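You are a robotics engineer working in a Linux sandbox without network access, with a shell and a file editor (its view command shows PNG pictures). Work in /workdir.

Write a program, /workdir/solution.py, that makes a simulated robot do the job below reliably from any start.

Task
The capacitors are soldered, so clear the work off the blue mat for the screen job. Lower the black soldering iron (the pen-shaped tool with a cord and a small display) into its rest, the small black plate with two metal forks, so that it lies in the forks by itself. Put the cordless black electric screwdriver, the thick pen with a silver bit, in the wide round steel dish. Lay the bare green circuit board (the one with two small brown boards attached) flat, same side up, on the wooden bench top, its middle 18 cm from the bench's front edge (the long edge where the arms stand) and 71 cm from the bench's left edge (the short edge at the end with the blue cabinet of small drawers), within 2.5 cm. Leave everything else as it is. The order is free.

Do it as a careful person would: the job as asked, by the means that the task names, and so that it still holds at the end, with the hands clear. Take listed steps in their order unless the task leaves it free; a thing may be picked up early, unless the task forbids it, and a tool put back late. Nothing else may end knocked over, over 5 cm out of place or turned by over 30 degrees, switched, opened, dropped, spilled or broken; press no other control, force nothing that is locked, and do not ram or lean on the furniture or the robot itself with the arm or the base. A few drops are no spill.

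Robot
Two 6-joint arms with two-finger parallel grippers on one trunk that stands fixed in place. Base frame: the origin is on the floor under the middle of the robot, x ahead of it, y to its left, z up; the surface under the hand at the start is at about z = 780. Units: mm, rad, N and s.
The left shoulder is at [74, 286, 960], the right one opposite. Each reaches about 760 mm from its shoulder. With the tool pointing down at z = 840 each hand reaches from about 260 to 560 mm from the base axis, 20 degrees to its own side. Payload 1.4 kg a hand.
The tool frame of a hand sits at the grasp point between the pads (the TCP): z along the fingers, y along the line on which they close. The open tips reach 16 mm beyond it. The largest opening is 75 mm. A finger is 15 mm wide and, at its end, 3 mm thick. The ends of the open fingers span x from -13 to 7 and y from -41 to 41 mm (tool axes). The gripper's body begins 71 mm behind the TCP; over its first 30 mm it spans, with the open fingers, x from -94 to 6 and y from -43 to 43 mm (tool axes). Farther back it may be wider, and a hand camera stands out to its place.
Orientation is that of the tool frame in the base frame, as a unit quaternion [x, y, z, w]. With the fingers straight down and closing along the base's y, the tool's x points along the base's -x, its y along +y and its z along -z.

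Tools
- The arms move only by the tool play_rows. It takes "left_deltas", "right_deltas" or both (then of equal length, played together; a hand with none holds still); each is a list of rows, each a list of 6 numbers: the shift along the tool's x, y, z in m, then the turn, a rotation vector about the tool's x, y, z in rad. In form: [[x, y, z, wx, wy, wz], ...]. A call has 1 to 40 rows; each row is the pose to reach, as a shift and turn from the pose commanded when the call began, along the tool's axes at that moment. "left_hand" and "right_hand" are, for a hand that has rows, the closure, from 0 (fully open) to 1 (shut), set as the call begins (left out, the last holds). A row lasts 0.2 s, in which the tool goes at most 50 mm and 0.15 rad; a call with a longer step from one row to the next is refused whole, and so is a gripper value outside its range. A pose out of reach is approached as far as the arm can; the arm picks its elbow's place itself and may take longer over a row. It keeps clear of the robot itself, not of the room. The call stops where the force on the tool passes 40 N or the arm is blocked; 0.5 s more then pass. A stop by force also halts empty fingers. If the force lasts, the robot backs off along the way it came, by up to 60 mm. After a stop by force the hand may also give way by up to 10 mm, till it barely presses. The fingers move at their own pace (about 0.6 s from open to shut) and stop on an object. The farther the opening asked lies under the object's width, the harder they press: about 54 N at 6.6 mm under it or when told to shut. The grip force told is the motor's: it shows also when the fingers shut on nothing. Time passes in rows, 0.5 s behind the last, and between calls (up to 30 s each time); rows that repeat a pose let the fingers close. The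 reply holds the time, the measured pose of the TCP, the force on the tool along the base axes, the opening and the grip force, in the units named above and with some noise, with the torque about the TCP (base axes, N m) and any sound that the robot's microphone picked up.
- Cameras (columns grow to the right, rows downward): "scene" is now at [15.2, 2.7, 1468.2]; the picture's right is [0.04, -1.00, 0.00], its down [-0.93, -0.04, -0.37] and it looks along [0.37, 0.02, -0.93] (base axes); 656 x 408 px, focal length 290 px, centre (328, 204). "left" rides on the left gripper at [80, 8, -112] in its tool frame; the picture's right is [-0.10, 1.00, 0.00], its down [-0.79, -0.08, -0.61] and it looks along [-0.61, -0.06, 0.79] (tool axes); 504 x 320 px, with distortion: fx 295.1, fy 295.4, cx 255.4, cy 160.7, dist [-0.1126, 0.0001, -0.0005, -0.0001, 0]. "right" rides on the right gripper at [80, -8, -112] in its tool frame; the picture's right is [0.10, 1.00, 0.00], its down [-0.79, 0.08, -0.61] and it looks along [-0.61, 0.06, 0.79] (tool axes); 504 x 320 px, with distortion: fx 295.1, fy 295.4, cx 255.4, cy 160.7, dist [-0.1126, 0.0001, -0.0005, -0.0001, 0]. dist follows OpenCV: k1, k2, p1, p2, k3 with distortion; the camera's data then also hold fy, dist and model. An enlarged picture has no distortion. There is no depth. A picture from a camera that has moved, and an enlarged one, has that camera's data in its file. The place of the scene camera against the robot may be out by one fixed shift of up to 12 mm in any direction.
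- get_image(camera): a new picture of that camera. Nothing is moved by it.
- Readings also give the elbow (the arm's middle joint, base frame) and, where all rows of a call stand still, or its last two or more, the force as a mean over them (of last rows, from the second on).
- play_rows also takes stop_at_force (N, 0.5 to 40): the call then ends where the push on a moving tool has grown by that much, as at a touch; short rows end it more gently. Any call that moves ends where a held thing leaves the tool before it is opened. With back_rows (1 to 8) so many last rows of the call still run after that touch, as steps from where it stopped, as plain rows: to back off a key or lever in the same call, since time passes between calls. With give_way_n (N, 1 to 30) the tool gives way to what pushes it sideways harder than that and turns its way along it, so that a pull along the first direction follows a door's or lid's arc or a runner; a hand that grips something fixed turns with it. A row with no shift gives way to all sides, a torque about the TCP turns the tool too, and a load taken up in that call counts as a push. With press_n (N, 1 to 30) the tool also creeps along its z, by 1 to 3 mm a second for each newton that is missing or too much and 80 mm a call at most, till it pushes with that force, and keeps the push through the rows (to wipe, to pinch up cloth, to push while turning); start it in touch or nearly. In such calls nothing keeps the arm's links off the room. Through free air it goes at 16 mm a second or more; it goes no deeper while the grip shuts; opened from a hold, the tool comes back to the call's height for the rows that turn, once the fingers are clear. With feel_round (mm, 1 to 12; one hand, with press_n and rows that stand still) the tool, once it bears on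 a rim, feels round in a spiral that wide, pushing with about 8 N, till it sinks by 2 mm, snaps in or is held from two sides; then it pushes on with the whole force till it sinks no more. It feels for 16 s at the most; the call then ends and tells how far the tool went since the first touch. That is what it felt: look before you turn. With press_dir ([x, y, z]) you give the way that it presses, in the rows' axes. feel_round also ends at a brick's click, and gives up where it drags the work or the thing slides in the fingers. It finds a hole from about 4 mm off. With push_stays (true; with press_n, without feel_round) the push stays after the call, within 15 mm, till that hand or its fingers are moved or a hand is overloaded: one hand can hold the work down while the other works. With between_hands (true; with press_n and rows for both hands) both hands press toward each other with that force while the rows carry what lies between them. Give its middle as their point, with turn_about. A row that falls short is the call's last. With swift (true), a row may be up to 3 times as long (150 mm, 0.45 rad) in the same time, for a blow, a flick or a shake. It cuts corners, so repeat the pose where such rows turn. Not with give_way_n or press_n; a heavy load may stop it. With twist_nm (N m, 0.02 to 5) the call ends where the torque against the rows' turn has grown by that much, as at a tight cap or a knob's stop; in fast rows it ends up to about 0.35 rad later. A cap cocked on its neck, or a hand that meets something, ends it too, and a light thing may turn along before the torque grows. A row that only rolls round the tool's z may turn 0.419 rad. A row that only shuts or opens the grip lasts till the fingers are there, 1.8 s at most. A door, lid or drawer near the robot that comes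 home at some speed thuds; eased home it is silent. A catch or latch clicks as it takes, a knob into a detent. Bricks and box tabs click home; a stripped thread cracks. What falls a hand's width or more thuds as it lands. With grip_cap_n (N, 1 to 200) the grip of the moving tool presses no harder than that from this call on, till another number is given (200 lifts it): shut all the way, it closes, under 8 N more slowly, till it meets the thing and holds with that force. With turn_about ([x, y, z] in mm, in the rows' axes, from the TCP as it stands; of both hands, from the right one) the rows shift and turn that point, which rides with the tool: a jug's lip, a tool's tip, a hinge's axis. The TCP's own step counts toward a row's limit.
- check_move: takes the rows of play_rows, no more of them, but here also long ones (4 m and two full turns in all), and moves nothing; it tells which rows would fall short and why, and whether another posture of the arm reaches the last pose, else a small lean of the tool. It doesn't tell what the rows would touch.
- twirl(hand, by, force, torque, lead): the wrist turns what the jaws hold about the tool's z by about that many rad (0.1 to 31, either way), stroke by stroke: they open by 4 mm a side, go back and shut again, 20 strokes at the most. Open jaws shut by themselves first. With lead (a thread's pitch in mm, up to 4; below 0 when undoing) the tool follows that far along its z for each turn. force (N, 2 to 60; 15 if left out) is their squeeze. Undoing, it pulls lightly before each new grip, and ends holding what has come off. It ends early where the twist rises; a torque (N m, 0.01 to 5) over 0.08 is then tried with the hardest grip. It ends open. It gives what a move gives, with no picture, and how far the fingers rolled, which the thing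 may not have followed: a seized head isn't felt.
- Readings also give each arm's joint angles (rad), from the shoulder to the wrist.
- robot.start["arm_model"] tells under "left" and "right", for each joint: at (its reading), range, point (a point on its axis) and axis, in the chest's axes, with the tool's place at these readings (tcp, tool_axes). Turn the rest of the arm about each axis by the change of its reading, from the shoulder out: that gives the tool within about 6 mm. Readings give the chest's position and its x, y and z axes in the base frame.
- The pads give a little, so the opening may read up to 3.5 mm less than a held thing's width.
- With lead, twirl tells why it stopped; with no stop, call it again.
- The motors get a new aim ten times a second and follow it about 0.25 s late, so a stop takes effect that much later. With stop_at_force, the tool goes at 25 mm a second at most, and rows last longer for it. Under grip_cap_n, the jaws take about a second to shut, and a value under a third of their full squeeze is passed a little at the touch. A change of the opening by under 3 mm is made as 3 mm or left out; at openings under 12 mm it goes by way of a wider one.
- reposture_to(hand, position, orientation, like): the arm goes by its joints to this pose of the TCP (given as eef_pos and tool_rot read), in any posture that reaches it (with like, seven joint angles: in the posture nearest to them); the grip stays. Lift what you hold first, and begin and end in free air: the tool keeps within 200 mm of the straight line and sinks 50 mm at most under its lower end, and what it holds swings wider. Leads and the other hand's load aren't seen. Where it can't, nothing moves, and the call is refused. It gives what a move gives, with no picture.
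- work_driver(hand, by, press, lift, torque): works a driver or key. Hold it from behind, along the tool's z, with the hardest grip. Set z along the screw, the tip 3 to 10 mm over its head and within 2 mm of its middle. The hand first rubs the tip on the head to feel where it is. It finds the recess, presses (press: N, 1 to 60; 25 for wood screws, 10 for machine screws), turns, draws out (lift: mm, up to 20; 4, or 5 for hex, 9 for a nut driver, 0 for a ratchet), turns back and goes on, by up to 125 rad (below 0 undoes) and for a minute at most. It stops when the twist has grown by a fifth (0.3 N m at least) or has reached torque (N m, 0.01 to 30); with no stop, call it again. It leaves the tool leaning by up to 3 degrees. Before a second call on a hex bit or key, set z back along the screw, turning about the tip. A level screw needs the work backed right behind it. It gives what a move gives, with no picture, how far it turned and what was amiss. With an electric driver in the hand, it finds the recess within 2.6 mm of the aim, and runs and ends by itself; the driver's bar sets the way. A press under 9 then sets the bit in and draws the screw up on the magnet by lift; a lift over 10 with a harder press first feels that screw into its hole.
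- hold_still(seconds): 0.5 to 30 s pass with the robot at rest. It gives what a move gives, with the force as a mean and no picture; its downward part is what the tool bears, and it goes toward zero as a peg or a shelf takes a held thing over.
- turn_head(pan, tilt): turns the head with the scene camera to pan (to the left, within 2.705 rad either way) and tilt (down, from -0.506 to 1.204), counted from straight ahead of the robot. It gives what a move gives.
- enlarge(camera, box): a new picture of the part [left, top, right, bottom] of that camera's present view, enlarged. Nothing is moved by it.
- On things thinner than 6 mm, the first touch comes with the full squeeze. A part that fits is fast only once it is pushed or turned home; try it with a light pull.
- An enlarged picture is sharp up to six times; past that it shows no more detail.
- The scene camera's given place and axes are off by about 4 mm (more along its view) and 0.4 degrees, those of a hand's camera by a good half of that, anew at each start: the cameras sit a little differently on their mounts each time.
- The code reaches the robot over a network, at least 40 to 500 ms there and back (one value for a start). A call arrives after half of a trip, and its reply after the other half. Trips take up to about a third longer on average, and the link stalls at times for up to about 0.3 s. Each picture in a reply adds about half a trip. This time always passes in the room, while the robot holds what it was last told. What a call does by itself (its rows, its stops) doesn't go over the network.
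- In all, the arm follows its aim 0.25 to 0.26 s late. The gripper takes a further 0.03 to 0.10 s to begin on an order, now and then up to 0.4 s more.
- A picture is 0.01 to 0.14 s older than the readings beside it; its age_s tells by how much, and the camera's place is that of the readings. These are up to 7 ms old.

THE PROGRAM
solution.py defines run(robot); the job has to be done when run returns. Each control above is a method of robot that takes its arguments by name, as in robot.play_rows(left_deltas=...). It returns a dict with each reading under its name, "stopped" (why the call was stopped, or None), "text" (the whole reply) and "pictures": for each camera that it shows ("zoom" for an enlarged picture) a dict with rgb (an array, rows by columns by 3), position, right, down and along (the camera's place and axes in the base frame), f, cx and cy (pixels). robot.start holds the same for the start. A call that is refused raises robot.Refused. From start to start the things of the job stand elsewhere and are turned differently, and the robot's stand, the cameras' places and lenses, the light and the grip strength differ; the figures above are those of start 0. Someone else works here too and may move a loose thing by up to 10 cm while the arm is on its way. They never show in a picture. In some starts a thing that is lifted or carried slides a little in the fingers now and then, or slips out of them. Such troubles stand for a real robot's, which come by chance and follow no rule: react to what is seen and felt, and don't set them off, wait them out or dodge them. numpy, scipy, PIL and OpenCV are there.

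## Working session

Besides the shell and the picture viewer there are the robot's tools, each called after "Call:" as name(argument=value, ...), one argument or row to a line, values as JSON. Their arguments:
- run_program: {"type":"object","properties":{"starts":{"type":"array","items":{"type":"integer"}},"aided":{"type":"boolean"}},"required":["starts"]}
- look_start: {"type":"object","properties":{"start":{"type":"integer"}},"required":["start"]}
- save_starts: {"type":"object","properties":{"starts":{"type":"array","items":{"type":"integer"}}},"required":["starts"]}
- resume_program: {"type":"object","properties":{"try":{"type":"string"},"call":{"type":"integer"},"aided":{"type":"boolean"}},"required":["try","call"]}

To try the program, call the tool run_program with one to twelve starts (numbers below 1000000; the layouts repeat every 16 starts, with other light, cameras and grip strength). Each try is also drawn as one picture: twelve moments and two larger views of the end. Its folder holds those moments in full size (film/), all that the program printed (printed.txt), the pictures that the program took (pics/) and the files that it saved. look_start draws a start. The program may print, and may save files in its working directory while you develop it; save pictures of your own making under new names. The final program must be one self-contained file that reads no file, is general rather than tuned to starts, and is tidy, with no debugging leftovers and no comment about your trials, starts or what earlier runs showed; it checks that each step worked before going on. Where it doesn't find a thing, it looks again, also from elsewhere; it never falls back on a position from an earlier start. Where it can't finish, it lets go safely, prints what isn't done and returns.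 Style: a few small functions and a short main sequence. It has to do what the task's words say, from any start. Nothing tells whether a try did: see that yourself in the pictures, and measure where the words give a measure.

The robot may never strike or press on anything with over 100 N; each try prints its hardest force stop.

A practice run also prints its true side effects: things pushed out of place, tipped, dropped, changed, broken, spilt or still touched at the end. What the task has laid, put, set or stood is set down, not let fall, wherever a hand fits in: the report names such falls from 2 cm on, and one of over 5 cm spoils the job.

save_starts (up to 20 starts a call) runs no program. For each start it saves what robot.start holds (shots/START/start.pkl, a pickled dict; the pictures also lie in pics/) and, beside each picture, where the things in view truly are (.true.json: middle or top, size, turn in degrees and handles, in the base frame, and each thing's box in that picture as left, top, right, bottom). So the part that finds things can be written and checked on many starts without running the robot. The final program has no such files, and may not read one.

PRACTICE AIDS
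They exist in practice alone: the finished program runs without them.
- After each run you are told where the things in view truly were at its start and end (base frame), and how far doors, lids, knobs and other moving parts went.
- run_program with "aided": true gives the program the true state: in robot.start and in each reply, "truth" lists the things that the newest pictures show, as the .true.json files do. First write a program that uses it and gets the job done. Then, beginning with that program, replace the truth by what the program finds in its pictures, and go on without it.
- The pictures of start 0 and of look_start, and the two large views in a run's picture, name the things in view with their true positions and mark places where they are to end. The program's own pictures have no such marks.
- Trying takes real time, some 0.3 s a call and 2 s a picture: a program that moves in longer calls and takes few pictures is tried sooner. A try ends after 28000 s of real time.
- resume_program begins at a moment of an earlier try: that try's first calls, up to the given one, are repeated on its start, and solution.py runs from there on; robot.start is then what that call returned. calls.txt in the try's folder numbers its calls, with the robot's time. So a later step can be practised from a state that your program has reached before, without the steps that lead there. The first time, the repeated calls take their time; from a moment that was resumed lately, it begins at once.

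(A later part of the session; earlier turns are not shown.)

View /workdir/v/a.png

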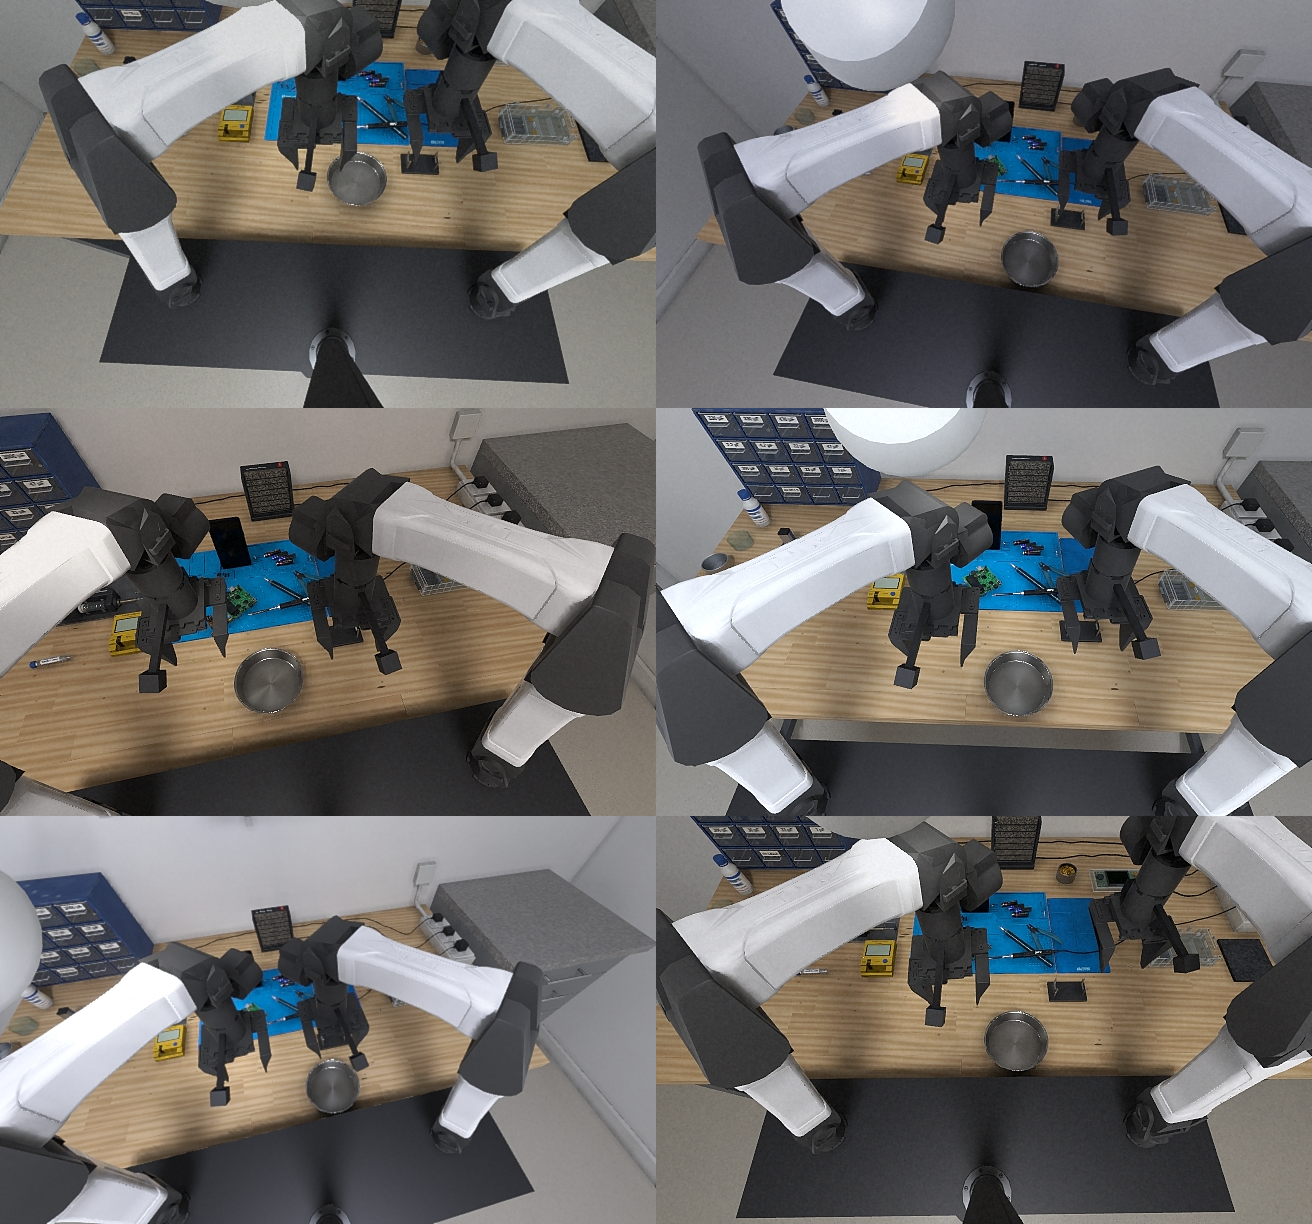

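View /workdir/v/b.png

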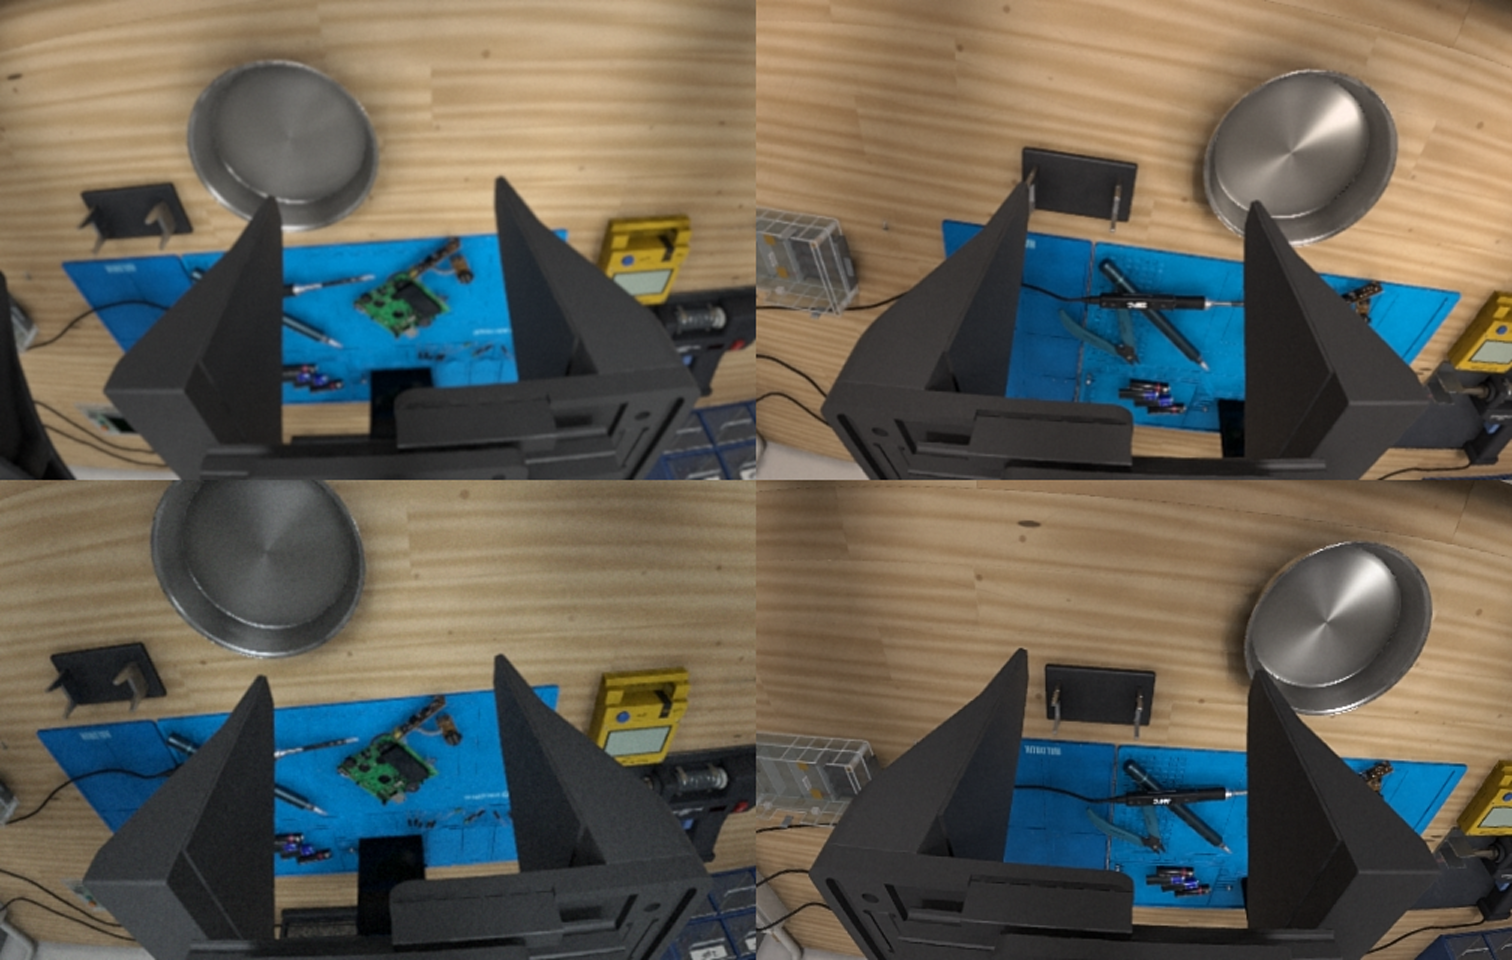

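```bash
cd /workdir; mkdir -p dev; cat > dev/base.py <<'EOF'
import numpy as np, cv2, pickle
from scipy.spatial.transform import Rotation as Rot

def down(yaw):
    return Rot.from_euler('z', yaw) * Rot.from_quat([0, 1, 0, 0])

class Arm:
    def __init__(s, robot, side):
        s.robot, s.side = robot, side
        s.take(robot.start)
    def take(s, r):
        s.r = r
        s.p = np.array(r[s.side + '_eef_pos'], float)
        s.R = Rot.from_quat(r[s.side + '_tool_rot'])
        return r
    def rows(s, p, R, step=40., turn=0.13, hold=1):
        d = s.R.inv().apply(np.asarray(p, float) - s.p)
        w = (s.R.inv() * R).as_rotvec()
        n = int(max(1, np.ceil(np.linalg.norm(d) / step), np.ceil(np.linalg.norm(w) / turn)))
        rows = [list(np.r_[d / 1000, w] * (i + 1) / n) for i in range(n)]
        return [[float(x) for x in r] for r in rows + rows[-1:] * hold]
    def go(s, p, R=None, hand=None, step=40., hold=1, **kw):
        R = s.R if R is None else R
        kw[s.side + '_deltas'] = s.rows(p, R, step, hold=hold)
        if hand is not None: kw[s.side + '_hand'] = hand
        r = s.take(s.robot.play_rows(**kw))
        print(s.side, 'go', np.round(p, 1), '->', s.p, np.round(np.degrees((s.R * R.inv()).as_rotvec()), 1), 'F', r[s.side + '_wrist_force'], 'gap', r[s.side + '_finger_gap'], 'q', r[s.side+'_joint angles'], r['stopped'], list(r.get('pictures', {})))
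        return r
EOF
cat dev/base.py - > solution.py <<'EOF'

def run(robot):
    L, R = Arm(robot, 'left'), Arm(robot, 'right')
    r = L.go([230, 420, 1030], down(0.6))
    print(r['text'])
    R.go([230, -420, 1030], down(-0.6))
    r = robot.turn_head(pan=0.0, tilt=1.0)
    print(r['text'], list(r['pictures']))
    r = robot.get_image(camera='scene')
    print(r['text'], list(r['pictures']))
    r = robot.enlarge(camera='scene', box=[240, 110, 460, 250])
    print(r['text'], {k: (v if k != 'rgb' else v.shape) for k, v in r['pictures']['zoom'].items()})
    r = robot.enlarge(camera='scene', box=[320, 140, 430, 208])
    print(r['text'], {k: (v if k != 'rgb' else v.shape) for k, v in r['pictures']['zoom'].items()})
    r = robot.enlarge(camera='scene', box=[260, 140, 370, 208])
    r = robot.enlarge(camera='scene', box=[370, 190, 480, 258])
    r = robot.enlarge(camera='scene', box=[0, 0, 656, 408])
    print(r['text'], {k: (v if k != 'rgb' else v.shape) for k, v in r['pictures']['zoom'].items()})
    r = robot.turn_head(pan=0.8, tilt=0.9)
    r = robot.turn_head(pan=0.0, tilt=0.5)
    r = robot.turn_head(pan=-0.8, tilt=0.9)
EOF
```

```text
(no output)
```

Call:
run_program(
  starts=[0],
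  aided=true,
)

```text
start 0: the program ran to its end; ended at 12 s after 12 calls; force stops 0; side effects: none; picture: runs/003_start0/film.png
truly, at the start (base frame, mm): soldering iron middle [519.0, -100.0, 797.0], turned -89.0 degrees; soldering iron cradle top [410.0, -220.0, 806.0], turned -90.0 degrees; electric screwdriver middle [552.0, -124.0, 790.0], turned -135.0 degrees; steel parts dish middle [344.0, -48.0, 801.0], turned 120.0 degrees; green circuit board middle [560.0, 37.0, 789.0], turned -55.0 degrees; workbench front strip top [305.0, 0.0, 780.0], turned -90.0 degrees; soldering iron rest middle [410.0, -220.0, 802.0], turned -90.0 degrees; brown power board middle [491.0, 65.0, 792.0], turned to -0.0 degrees (shut -12.0, open 35.0); four-wire ribbon middle [508.0, 71.0, 788.0], turned to 0.0 degrees (shut -35.0, open 5.0); brown headphone board middle [520.0, 102.0, 786.0], turned to 0.0 degrees (shut -30.0, open 30.0); wire nippers middle [582.0, -155.0, 786.0], turned -90.0 degrees; nippers handle middle [598.0, -191.0, 788.0], turned to -0.0 degrees (shut 0.0, open 21.0); tester key middle [495.0, 266.0, 807.0], slid to -0.0 (shut 0.0, open 2.0); volume wheel middle [591.0, 58.0, 790.0], turned to -0.0 degrees (shut 0.0, open 240.0); narrow sorting mat middle [610.0, -276.0, 782.0], turned -90.0 degrees; tester spring contact middle [476.0, 315.0, 790.0], slid to -0.0 (shut 0.0, open 2.0)
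truly, at the end (base frame, mm): soldering iron middle [519.0, -100.0, 797.0], turned -89.0 degrees; soldering iron cradle top [410.0, -220.0, 806.0], turned -90.0 degrees; electric screwdriver middle [552.0, -124.0, 790.0], turned -135.0 degrees; steel parts dish middle [344.0, -48.0, 801.0], turned 120.0 degrees; green circuit board middle [560.0, 37.0, 789.0], turned -55.0 degrees; workbench front strip top [305.0, 0.0, 780.0], turned -90.0 degrees; solder wire dispenser middle [476.0, 444.0, 788.0], turned -87.0 degrees; soldering iron rest middle [410.0, -220.0, 802.0], turned -90.0 degrees; tester spring contact middle [476.0, 315.0, 790.0], slid to -0.0 (shut 0.0, open 2.0); tester key middle [495.0, 266.0, 807.0], slid to -0.0 (shut 0.0, open 2.0); handheld battery drawer middle [540.0, -482.0, 788.0], slid to 0.1 (shut 0.0, open 58.0); parts tester middle [514.0, 290.0, 793.0], turned -90.0 degrees; tweezers leg middle [463.0, 642.0, 783.0], turned to -0.0 degrees (shut 0.0, open 4.0); tweezers middle [468.0, 631.0, 783.0], turned -86.0 degrees; handheld back shell middle [540.0, -550.0, 803.0], turned -90.0 degrees; solder chamber middle [611.0, 389.0, 801.0], turned 90.0 degrees
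truly, parts that move: brown power board turns from -12 (shut) to 35 (open) degrees: -0 at the start, -0 to -0 on the way, -0 at the end; four-wire ribbon turns from -35 (shut) to 5 (open) degrees: 0 at the start, 0 to 0 on the way, 0 at the end; brown headphone board turns from -30 (shut) to 30 (open) degrees: 0 at the start, 0 to 0 on the way, 0 at the end; nippers handle turns from 0 (shut) to 21 (open) degrees: -0 at the start, -0 to -0 on the way, -0 at the end; tester key slides from 0 (shut) to 2 (open) mm: -0 at the start, -0 to -0 on the way, -0 at the end; volume wheel turns from 0 (shut) to 240 (open) degrees: -0 at the start, -0 to -0 on the way, -0 at the end; tester spring contact slides from 0 (shut) to 2 (open) mm: -0 at the start, -0 to -0 on the way, -0 at the end; handheld battery drawer slides from 0 (shut) to 58 (open) mm: 0.1 at the start, 0.1 to 0.1 on the way, 0.1 at the end
inger_gap: 75.0
left_grip_force: 0.0
left_joint angles: [-0.611, -0.061, 0.0, 1.688, 1.515, 1.574, -0.014]
left_elbow: [63.1, 302.1, 1222.9]
right_eef_pos: [288.8, -167.3, 1016.1]
right_tool_rot: [0.0, 1.0, 0.007, 0.005]
right_wrist_force: [-0.4, -0.4, 0.8]
right_torque: [0.02, -0.03, 0.01]
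right_finger_gap: 75.0
right_grip_force: 0.0
right_joint angles: [0.449, 0.113, 0.0, 1.56, 1.454, 1.564, 0.449]
right_elbow: [104.9, -278.1, 1222.0]
left joints allow a turn about the tool's z of: [1.571, -1.571]
chest position: [-0.1, -0.1, 959.8]
chest axes: [[1.0, 0.0, 0.0], [0.0, 1.0, 0.0], [0.0, 0.0, 1.0]]
head pan, tilt: [0.044, 1.194]
right go [ 230 -420 1030] -> [ 230.3 -420.7 1029.9] [-0.3 -0.3 -0.2] F [-1.5, 0.9, -3.0] gap 75.0 q [-0.614, -0.063, 0.0, 1.686, 1.511, 1.573, -0.01] None []
time_s: 6.2
left_eef_pos: [229.6, 420.3, 1029.9]
left_tool_rot: [-0.294, 0.956, 0.002, 0.0]
left_wrist_force: [-1.8, -1.1, -1.8]
left_torque: [0.0, -0.01, -0.01]
left_finger_gap: 75.0
left_grip_force: 0.1
left_joint angles: [-0.611, -0.061, 0.0, 1.688, 1.515, 1.574, -0.014]
left_elbow: [63.1, 301.9, 1224.0]
right_eef_pos: [230.3, -420.7, 1030.0]
right_tool_rot: [0.297, 0.955, -0.002, 0.003]
right_wrist_force: [-2.1, 2.2, -2.6]
right_torque: [-0.06, 0.0, -0.01]
right_finger_gap: 75.0
right_grip_force: 0.1
right_joint angles: [-0.614, -0.063, 0.0, 1.686, 1.511, 1.573, -0.01]
right_elbow: [62.9, -301.9, 1222.9]
chest position: [-0.1, -0.1, 959.8]
chest axes: [[1.0, 0.0, 0.0], [0.0, 1.0, 0.0], [0.0, 0.0, 1.0]]
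head pan, tilt: [0.002, 1.0] []
taken ['scene']
2.91 times; it has an f, cx and cy of its own {'position': array([3.0800e+01, 2.0000e-01, 1.4816e+03]), 'right': array([ 0.0017, -1.    ,  0.    ]), 'down': array([-0.8417, -0.0014, -0.54  ]), 'along': array([ 0.54  ,  0.0009, -0.8417]), 'f': 844.8, 'cx': 263.9, 'cy': 273.9, 'age_s': 0.046, 'rgb': (408, 656, 3)}
5.96 times; it has an f, cx and cy of its own {'position': array([3.0800e+01, 2.0000e-01, 1.4816e+03]), 'right': array([ 0.0017, -1.    ,  0.    ]), 'down': array([-0.8417, -0.0014, -0.54  ]), 'along': array([ 0.54  ,  0.0009, -0.8417]), 'f': 1728.7, 'cx': 47.7, 'cy': 382.9, 'age_s': 0.042, 'rgb': (408, 656, 3)}
1.00 times; it has an f, cx and cy of its own {'position': array([3.0800e+01, 2.0000e-01, 1.4816e+03]), 'right': array([ 0.0017, -1.    ,  0.    ]), 'down': array([-0.8417, -0.0014, -0.54  ]), 'along': array([ 0.54  ,  0.0009, -0.8417]), 'f': 289.9, 'cx': 328.0, 'cy': 204.0, 'age_s': 0.043, 'rgb': (408, 656, 3)}
```

```bash
cd /workdir; ls runs/003_start0 runs/003_start0/*/; cat runs/003_start0/calls.txt; head -12 runs/003_start0/printed.txt; python3 -c "
import cv2,numpy as np,glob
fs=sorted(glob.glob('runs/003_start0/pics/*.png'))[3:]
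print(fs)
ims=[cv2.imread(f) for f in fs]
cv2.imwrite('v/a.png',np.vstack([np.hstack(ims[0:2]),np.hstack(ims[2:4]),np.hstack(ims[4:6])]))
"
```

```text
runs/003_start0:
calls.txt
film
film.png
pics
printed.txt
solution.py

runs/003_start0/film/:
00_0s.png
01_0s.png
02_6s.png
03_6s.png
04_6s.png
05_6s.png
06_6s.png
07_12s.png
08_12s.png
09_12s.png
10_12s.png
11_12s.png

runs/003_start0/pics/:
000_left.json
000_left.png
000_right.json
000_right.png
000_scene.json
000_scene.png
005_scene.json
005_scene.png
006_zoom.json
006_zoom.png
007_zoom.json
007_zoom.png
008_zoom.json
008_zoom.png
009_zoom.json
009_zoom.png
010_zoom.json
010_zoom.png
1 2.8 s play_rows
2 5.0 s play_rows
3 6.2 s turn_head
4 6.3 s get_image
5 6.4 s enlarge
6 6.5 s enlarge
7 6.7 s enlarge
8 6.8 s enlarge
9 6.9 s enlarge
10 8.6 s turn_head
11 10.2 s turn_head
12 11.8 s turn_head
left go [ 230  420 1030] -> [ 229.6  420.2 1029.8] [ 0.2  0.1 -0.2] F [-1.0, -0.7, -0.5] gap 75.0 q [-0.611, -0.061, 0.0, 1.688, 1.515, 1.574, -0.014] None []
time_s: 2.8
left_eef_pos: [229.6, 420.2, 1029.8]
left_tool_rot: [-0.294, 0.956, 0.002, 0.0]
left_wrist_force: [-1.0, -0.7, -0.5]
left_torque: [-0.03, -0.04, -0.03]
left_finger_gap: 75.0
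left_grip_force: 0.0
left_joint angles: [-0.611, -0.061, 0.0, 1.688, 1.515, 1.574, -0.014]
left_elbow: [63.1, 302.1, 1222.9]
right_eef_pos: [288.8, -167.3, 1016.1]
right_tool_rot: [0.0, 1.0, 0.007, 0.005]
['runs/003_start0/pics/005_scene.png', 'runs/003_start0/pics/006_zoom.png', 'runs/003_start0/pics/007_zoom.png', 'runs/003_start0/pics/008_zoom.png', 'runs/003_start0/pics/009_zoom.png', 'runs/003_start0/pics/010_zoom.png']
```

View /workdir/v/a.png

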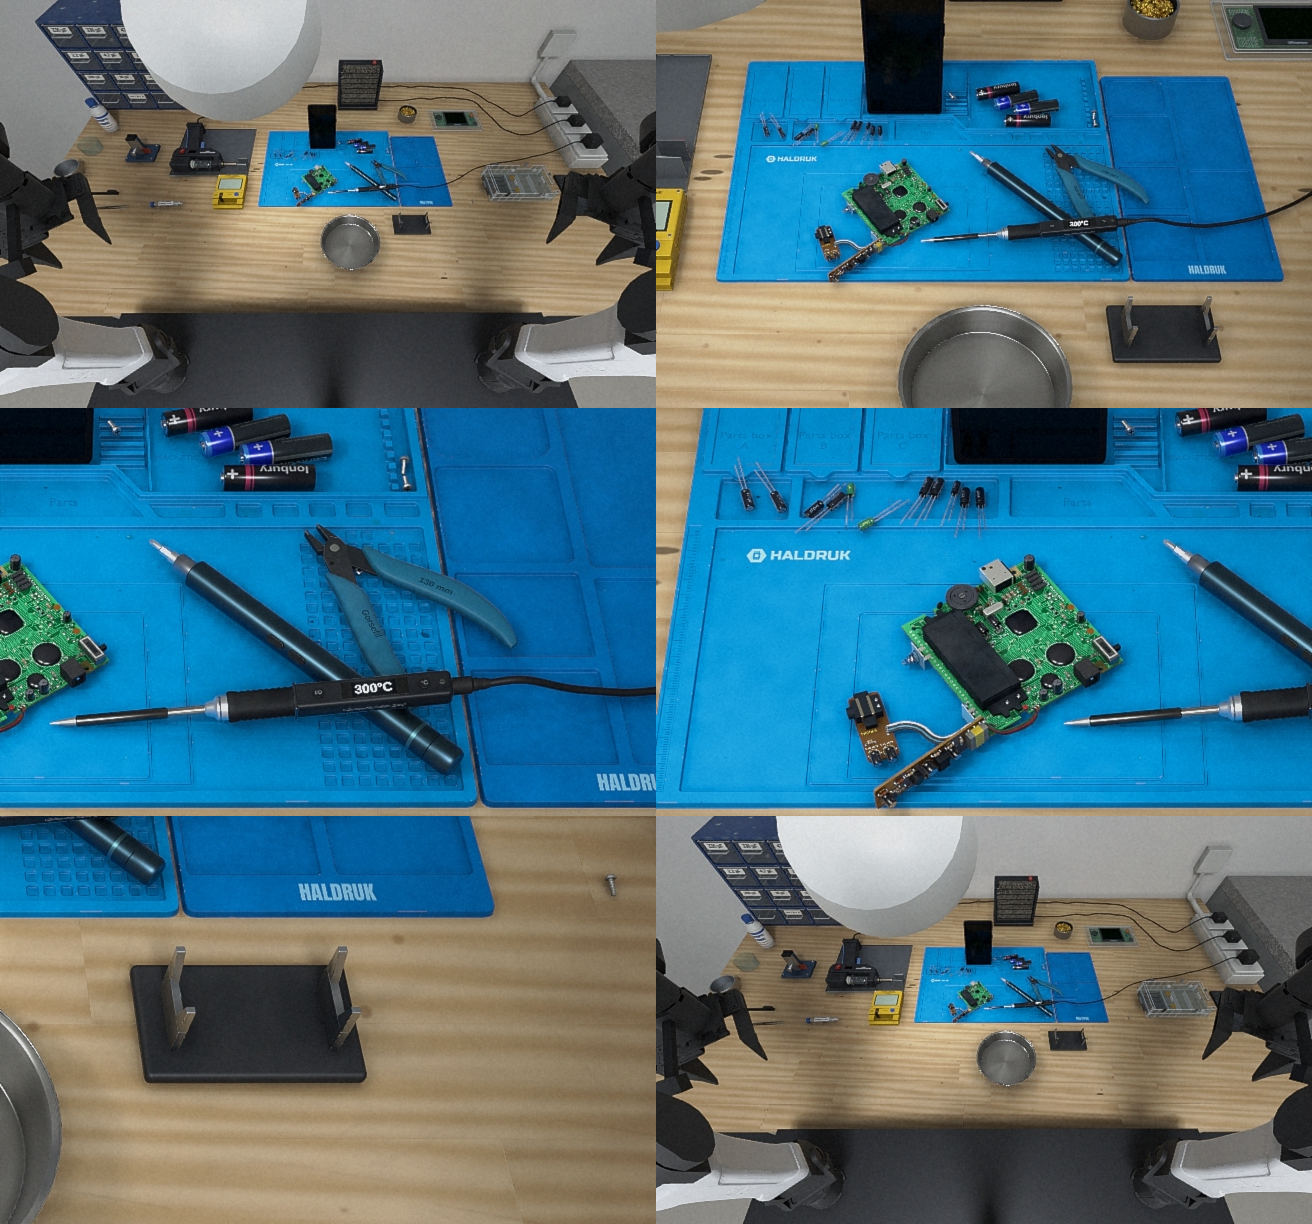

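View /workdir/runs/003_start0/film.png

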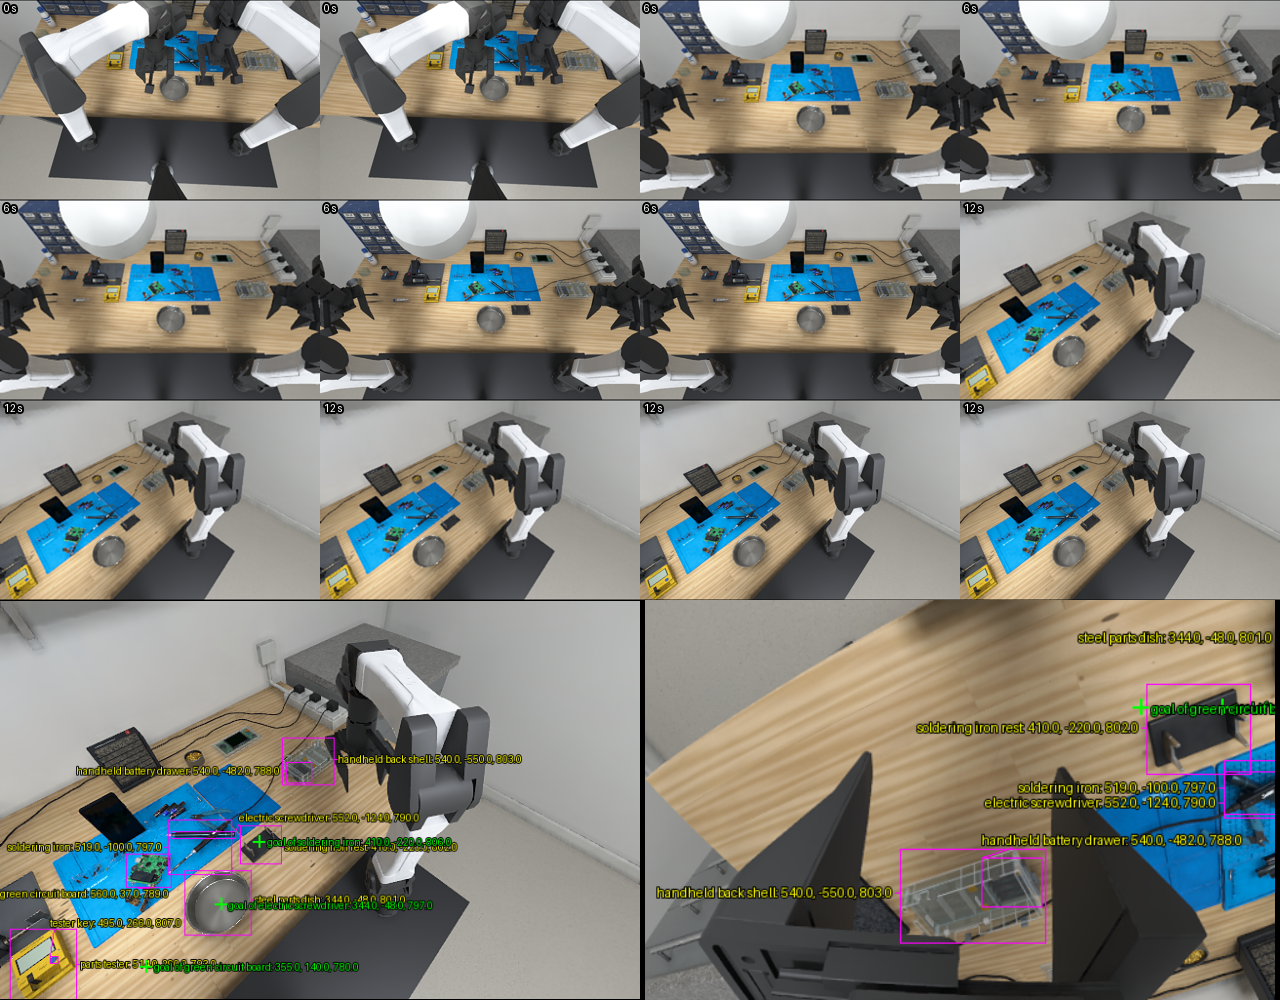

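```bash
cd /workdir; cat > dev/util.py <<'EOF'
import numpy as np, cv2, json, glob
def load(path):
    path = path.replace('.png','')
    d = json.load(open(path + '.json'))
    d = {k: (np.array(v, float) if isinstance(v, list) else v) for k, v in d.items()}
    d['rgb'] = cv2.imread(path + '.png')[:, :, ::-1].copy()
    return d
def proj(c, P):
    q = (np.asarray(P, float) - c['position']) @ np.array([c['right'], c['down'], c['along']]).T
    x, y = q[..., 0] / q[..., 2], q[..., 1] / q[..., 2]
    if 'dist' in c:
        k1, k2, p1, p2, _ = c['dist']; r2 = x*x + y*y; g = 1 + k1*r2 + k2*r2*r2
        x, y = x*g + 2*p1*x*y + p2*(r2+2*x*x), y*g + p1*(r2+2*y*y) + 2*p2*x*y
    return np.stack([c['f'] * x + c['cx'], c.get('fy', c['f']) * y + c['cy']], -1)
def ray(c, uv):
    uv = np.asarray(uv, float)
    x, y = (uv[..., 0] - c['cx']) / c['f'], (uv[..., 1] - c['cy']) / c.get('fy', c['f'])
    if 'dist' in c:
        x0, y0 = x, y
        for _ in range(20):
            r2 = x*x+y*y; g = 1 + c['dist'][0]*r2 + c['dist'][1]*r2*r2
            x, y = x0/g, y0/g
    return np.stack([x, y, np.ones_like(x)], -1) @ np.array([c['right'], c['down'], c['along']])
def hit(c, uv, z):
    d = ray(c, uv)
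    return c['position'] + d * ((z - c['position'][2]) / d[..., 2])[..., None]
def ortho(c, centre, yaw, w, h, z, res=0.25, grid=10):
    a = np.radians(yaw); ex = np.array([np.cos(a), np.sin(a)]); ey = np.array([-np.sin(a), np.cos(a)])
    u, v = np.meshgrid(np.arange(-w/2, w/2, res), -np.arange(-h/2, h/2, res))
    P = np.zeros(u.shape + (3,)); P[..., :2] = np.array(centre[:2]) + u[..., None]*ex + v[..., None]*ey; P[..., 2] = z
    m = proj(c, P).astype(np.float32)
    im = cv2.remap(c['rgb'], m[..., 0], m[..., 1], cv2.INTER_CUBIC)[:, :, ::-1].copy()
    if grid:
        for t in range(-int(w/2)//grid*grid, int(w/2)+1, grid):
            x = int((t + w/2)/res); cv2.line(im, (x, 0), (x, 8), (0, 0, 255)); cv2.putText(im, str(t), (x-8, 20), 0, 0.33, (0, 255, 255))
            for s in range(-int(h/2)//grid*grid, int(h/2)+1, grid):
                cv2.circle(im, (x, int((h/2 - s)/res)), 1, (0, 0, 255), -1)
        for s in range(-int(h/2)//grid*grid, int(h/2)+1, grid):
            y = int((h/2 - s)/res); cv2.putText(im, str(s), (2, y+4), 0, 0.33, (0, 255, 255))
    return im
EOF
python3 -c "
import sys; sys.path.insert(0,'dev')
from util import *
a=ortho(load('runs/003_start0/pics/008_zoom'),(560,37),-55,200,200,787,0.2)
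cv2.imwrite('v/a.png',a)
a=ortho(load('runs/003_start0/pics/007_zoom'),(519,-100),-89,260,70,800,0.2)
b=ortho(load('runs/003_start0/pics/007_zoom'),(552,-124),-135,260,100,790,0.2)
cv2.imwrite('v/b.png',np.vstack([a,b]))
"
```

```text
(no output)
```

View /workdir/v/a.png

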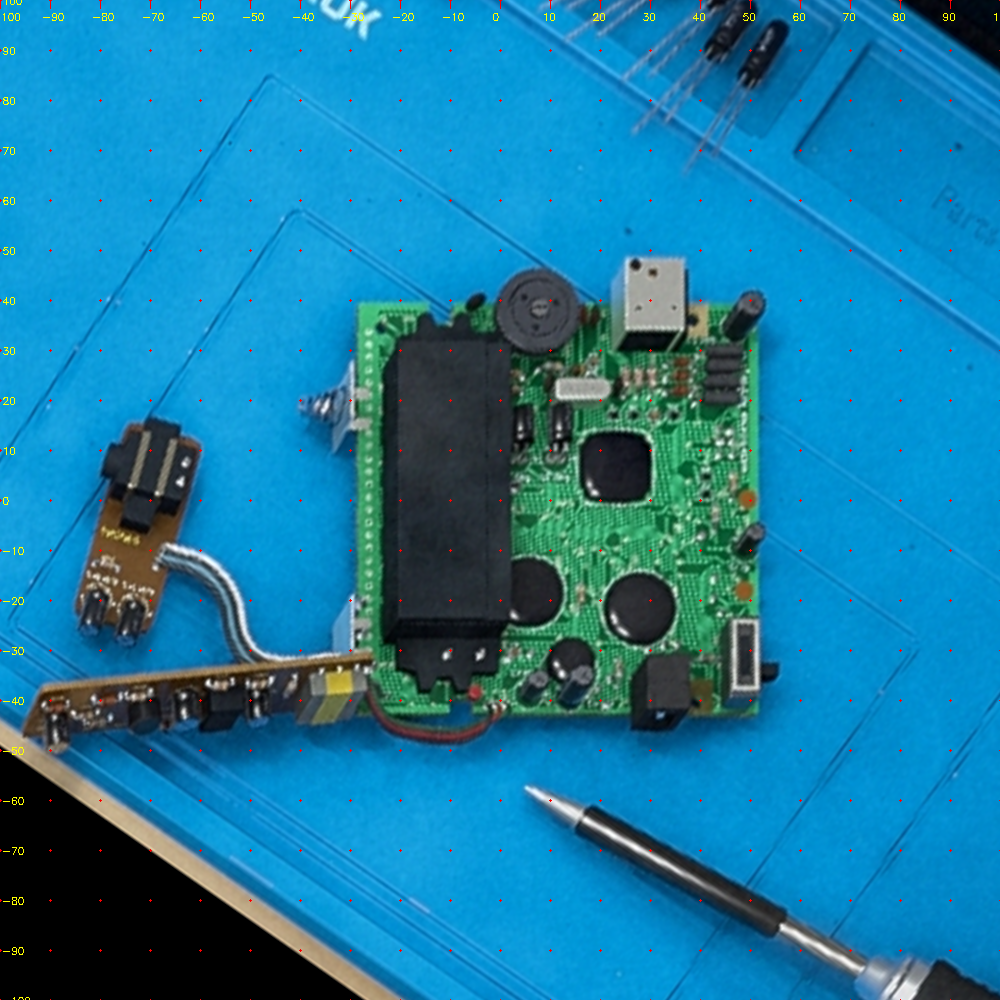

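View /workdir/v/b.png

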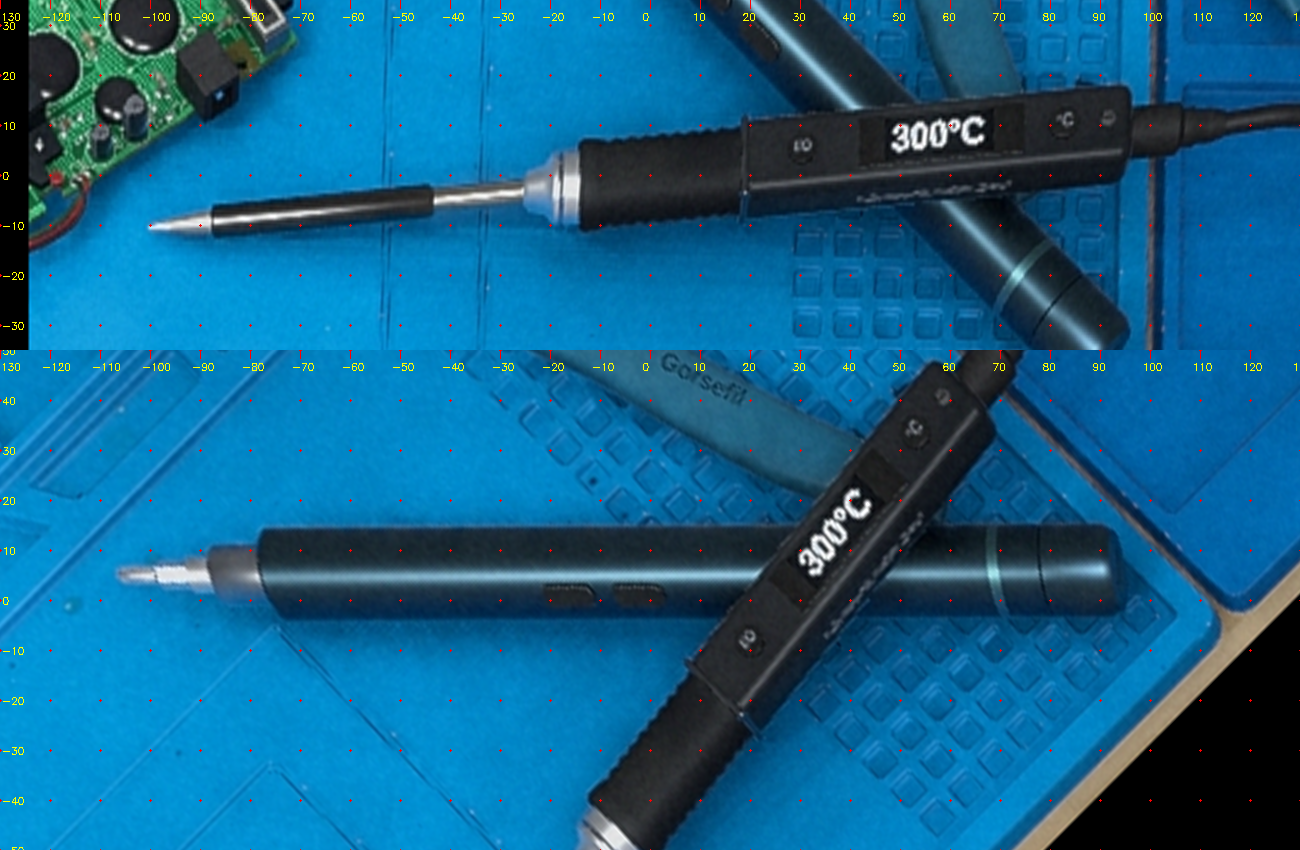

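```bash
cd /workdir; cat dev/base.py - > solution.py <<'EOF'

def run(robot):
    L, R = Arm(robot, 'left'), Arm(robot, 'right')
    L.go([230, 420, 1030], down(0.6))
    R.go([230, -420, 1030], down(-0.6))
    robot.turn_head(pan=0.0, tilt=1.0)
    robot.enlarge(camera='scene', box=[240, 110, 460, 250])
    robot.enlarge(camera='scene', box=[230, 180, 450, 320])
    def pic(a):
        r = robot.get_image(camera=a.side)
    d = np.radians
    R.go([400, -250, 960], down(d(0)));pic(R)
    R.go([519, -122, 930], down(d(90)));pic(R)
    R.go([519, -122, 860], down(d(90)), hand=0.6);pic(R)
    R.go([545, -131, 860], down(d(45)), hand=1.0);pic(R)
    R.go([545, -131, 930], down(d(45)), hand=0.0)
    R.go([410, -220, 930], down(d(90)));pic(R)
    R.go([410, -220, 870], down(d(90)));pic(R)
    r = robot.enlarge(camera='right', box=[126, 0, 378, 160])
    print({k: (v if k != 'rgb' else v.shape) for k, v in r['pictures']['zoom'].items()})
    R.go([410, -220, 930], down(d(0)));pic(R)
    R.go([230, -420, 1030], down(-0.6))
    L.go([400, 150, 960], down(d(35)));pic(L)
    L.go([552, 48, 920], down(d(35)));pic(L)
    L.go([552, 48, 850], down(d(35)));pic(L)
    r = robot.enlarge(camera='left', box=[126, 0, 378, 160])
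    L.go([500, 120, 870], down(d(-45)));pic(L)
    r = robot.enlarge(camera='left', box=[156, 100, 356, 227])
    L.go([355, 140, 860], down(d(35)));pic(L)
EOF
```

```text
(no output)
```

Call:
run_program(
  starts=[0],
  aided=true,
)

```text
start 0: the program ran to its end; ended at 33 s after 34 calls; force stops 0; side effects: none; picture: runs/004_start0/film.png
truly, at the start (base frame, mm): soldering iron middle [519.0, -100.0, 797.0], turned -89.0 degrees; soldering iron cradle top [410.0, -220.0, 806.0], turned -90.0 degrees; electric screwdriver middle [552.0, -124.0, 790.0], turned -135.0 degrees; steel parts dish middle [344.0, -48.0, 801.0], turned 120.0 degrees; green circuit board middle [560.0, 37.0, 789.0], turned -55.0 degrees; workbench front strip top [305.0, 0.0, 780.0], turned -90.0 degrees; soldering iron rest middle [410.0, -220.0, 802.0], turned -90.0 degrees; brown power board middle [491.0, 65.0, 792.0], turned to -0.0 degrees (shut -12.0, open 35.0); four-wire ribbon middle [508.0, 71.0, 788.0], turned to 0.0 degrees (shut -35.0, open 5.0); brown headphone board middle [520.0, 102.0, 786.0], turned to 0.0 degrees (shut -30.0, open 30.0); wire nippers middle [582.0, -155.0, 786.0], turned -90.0 degrees; nippers handle middle [598.0, -191.0, 788.0], turned to -0.0 degrees (shut 0.0, open 21.0); tester key middle [495.0, 266.0, 807.0], slid to -0.0 (shut 0.0, open 2.0); volume wheel middle [591.0, 58.0, 790.0], turned to -0.0 degrees (shut 0.0, open 240.0); narrow sorting mat middle [610.0, -276.0, 782.0], turned -90.0 degrees; tester spring contact middle [476.0, 315.0, 790.0], slid to -0.0 (shut 0.0, open 2.0)
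truly, at the end (base frame, mm): soldering iron middle [519.0, -100.0, 797.0], turned -89.0 degrees; soldering iron cradle top [410.0, -220.0, 806.0], turned -90.0 degrees; electric screwdriver middle [552.0, -124.0, 790.0], turned -135.0 degrees; steel parts dish middle [344.0, -48.0, 801.0], turned 120.0 degrees; green circuit board middle [560.0, 37.0, 789.0], turned -55.0 degrees; workbench front strip top [305.0, 0.0, 780.0], turned -90.0 degrees; old 10 F capacitor c9 middle [468.0, 90.0, 791.0], turned -49.0 degrees; old 100 F capacitor c8 middle [485.0, 71.0, 794.0], turned -49.0 degrees; brown power board middle [491.0, 65.0, 792.0], turned to -0.0 degrees (shut -12.0, open 35.0); old 33 F capacitor c7 middle [494.0, 60.0, 792.0], turned -49.0 degrees; four-wire ribbon middle [508.0, 71.0, 788.0], turned to 0.0 degrees (shut -35.0, open 5.0); brown headphone board middle [520.0, 102.0, 786.0], turned to 0.0 degrees (shut -30.0, open 30.0); old 10 F capacitor c4 middle [530.0, 16.0, 788.0], turned -55.0 degrees; old 10 F capacitor c3 middle [534.0, 9.0, 789.0], turned -55.0 degrees; parts tester middle [514.0, 290.0, 793.0], turned -90.0 degrees; old 100 F capacitor c5 middle [571.0, 47.0, 788.0], turned -55.0 degrees
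truly, parts that move: brown power board turns from -12 (shut) to 35 (open) degrees: -0 at the start, -0 to -0 on the way, -0 at the end; four-wire ribbon turns from -35 (shut) to 5 (open) degrees: 0 at the start, 0 to 0 on the way, 0 at the end; brown headphone board turns from -30 (shut) to 30 (open) degrees: 0 at the start, 0 to 0 on the way, 0 at the end; nippers handle turns from 0 (shut) to 21 (open) degrees: -0 at the start, -0 to -0 on the way, -0 at the end; tester key slides from 0 (shut) to 2 (open) mm: -0 at the start, -0 to -0 on the way, -0 at the end; volume wheel turns from 0 (shut) to 240 (open) degrees: -0 at the start, -0 to -0 on the way, -0 at the end; tester spring contact slides from 0 (shut) to 2 (open) mm: -0 at the start, -0 to -0 on the way, -0 at the end; handheld battery drawer slides from 0 (shut) to 58 (open) mm: 0.1 at the start, 0.1 to 0.1 on the way, 0.1 at the end
F [-2.0, 1.8, -2.3] gap 75.0 q [-0.609, -0.059, 0.0, 1.684, 1.515, 1.574, -0.01] None []
right go [ 400 -250  960] -> [ 398.9 -250.7  962.4] [ 0.6 -0.8 -0.7] F [-4.4, -1.4, -1.7] gap 75.0 q [0.122, 0.431, 0.0, 1.367, 1.33, 1.562, 0.134] None []
right go [ 519 -122  930] -> [ 493.9 -162.8  936.9] [  3.5  -4.  -34.2] F [-4.8, -2.1, -2.9] gap 75.0 q [0.36, 0.862, 0.0, 0.757, 1.429, 1.566, -0.614] None []
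right go [ 519 -122  860] -> [ 502.3 -126.5  860.3] [-0.5  2.1 -0.1] F [-1.8, -0.7, -0.9] gap 30.5 q [0.454, 1.054, 0.0, 0.717, 1.405, 1.562, -1.114] None []
right go [ 545 -131  860] -> [ 534.2 -113.1  857.4] [ 1.1 -5.4 36.4] F [2.0, 1.0, -2.3] gap 0.0 q [0.445, 1.141, 0.0, 0.553, 1.354, 1.564, -0.976] None []
right go [ 545 -131  930] -> [ 539.1 -112.4  859. ] [ 1.2 -6.6 35. ] F [-9.7, -4.5, -4.0] gap 74.8 q [0.442, 1.148, 0.0, 0.534, 1.344, 1.564, -0.956] None []
right go [ 410 -220  930] -> [ 389.6 -229.2  957.3] [-4.3  9.5 -0.3] F [7.2, 4.0, 0.8] gap 74.8 q [0.342, 0.473, 0.0, 1.358, 1.492, 1.587, -1.223] None []
right go [ 410 -220  870] -> [ 403.8 -224.   870.9] [-0.8  1.1  0.1] F [5.2, 2.0, -0.1] gap 74.8 q [0.339, 0.443, 0.0, 1.723, 0.998, 1.578, -1.234] None []
{'position': array([ 414.1, -301.8,  983.4]), 'right': array([-0.9947, -0.0999,  0.0246]), 'down': array([-0.065 ,  0.7954,  0.6025]), 'along': array([-0.0797,  0.5977, -0.7977]), 'f': 552.7, 'cx': 259.0, 'cy': 320.2, 'age_s': 0.04, 'rgb': (319, 504, 3)}
right go [ 410 -220  930] -> [ 407.7 -220.7  929.4] [ 0.1 -0.2  0.7] F [-2.9, -0.4, -1.3] gap 74.8 q [0.201, 0.504, 0.0, 1.391, 1.243, 1.569, 0.188] None []
right go [ 230 -420 1030] -> [ 228.8 -419.5 1027.6] [ 0.2  0.2 -0.6] F [-0.5, 1.1, -1.7] gap 74.8 q [-0.614, -0.061, 0.0, 1.696, 1.513, 1.571, -0.003] None []
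left go [400 150 960] -> [399.2 149.9 963.4] [-0.5 -0.3 -0.3] F [-4.6, 2.4, -2.4] gap 75.0 q [0.319, 0.478, 0.0, 1.295, 1.36, 1.566, 0.925] None []
left go [552  48 920] -> [461.1 110.9 946.1] [-0.5 -0.4  0. ] F [-6.7, 3.1, -2.7] gap 75.0 q [0.358, 0.846, 0.0, 0.761, 1.525, 1.567, 0.969] None []
left go [552  48 850] -> [475.7 100.3 928.4] [-0.3 -0.5  0. ] F [-4.5, 2.7, -2.0] gap 75.0 q [0.367, 0.956, 0.0, 0.627, 1.546, 1.567, 0.977] None []
left go [500 120 870] -> [477.8 107.9 914.7] [-0.8 -0.3 62.5] F [-8.3, 4.0, -2.4] gap 75.0 q [0.37, 1.012, 0.0, 0.578, 1.538, 1.567, 0.675] None []
left go [355 140 860] -> [357.1 139.1 853.5] [ 0.   0.3 -0.4] F [4.0, -2.3, -0.8] gap 75.0 q [0.387, 0.438, 0.0, 1.805, 0.904, 1.571, 0.99] None []
```

```bash
cd /workdir; cat > dev/sheet.py <<'EOF'
import sys,cv2,numpy as np,glob,os
def sheet(fs,out,cols=3,scale=1.0):
    ims=[]
    for f in fs:
        im=cv2.imread(f); im=cv2.resize(im,(int(504*scale),int(320*scale)),interpolation=cv2.INTER_CUBIC if im.shape[1]<504*scale else cv2.INTER_AREA)
        cv2.putText(im,f.split('/')[-3][:3]+':'+os.path.basename(f)[:-4] if f.count('/')>1 else f,(3,12),0,0.45,(0,255,255),1); ims.append(im)
    while len(ims)%cols: ims.append(np.zeros_like(ims[0]))
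    cv2.imwrite(out,np.vstack([np.hstack(ims[i:i+cols]) for i in range(0,len(ims),cols)]))
if __name__=='__main__':
    sheet(sys.argv[4:],sys.argv[1],int(sys.argv[2]),float(sys.argv[3]))
EOF
python3 dev/sheet.py v/a.png 3 1 $(ls runs/004_start0/pics/*.png | tail -n +6)
```

```text
(no output)
```

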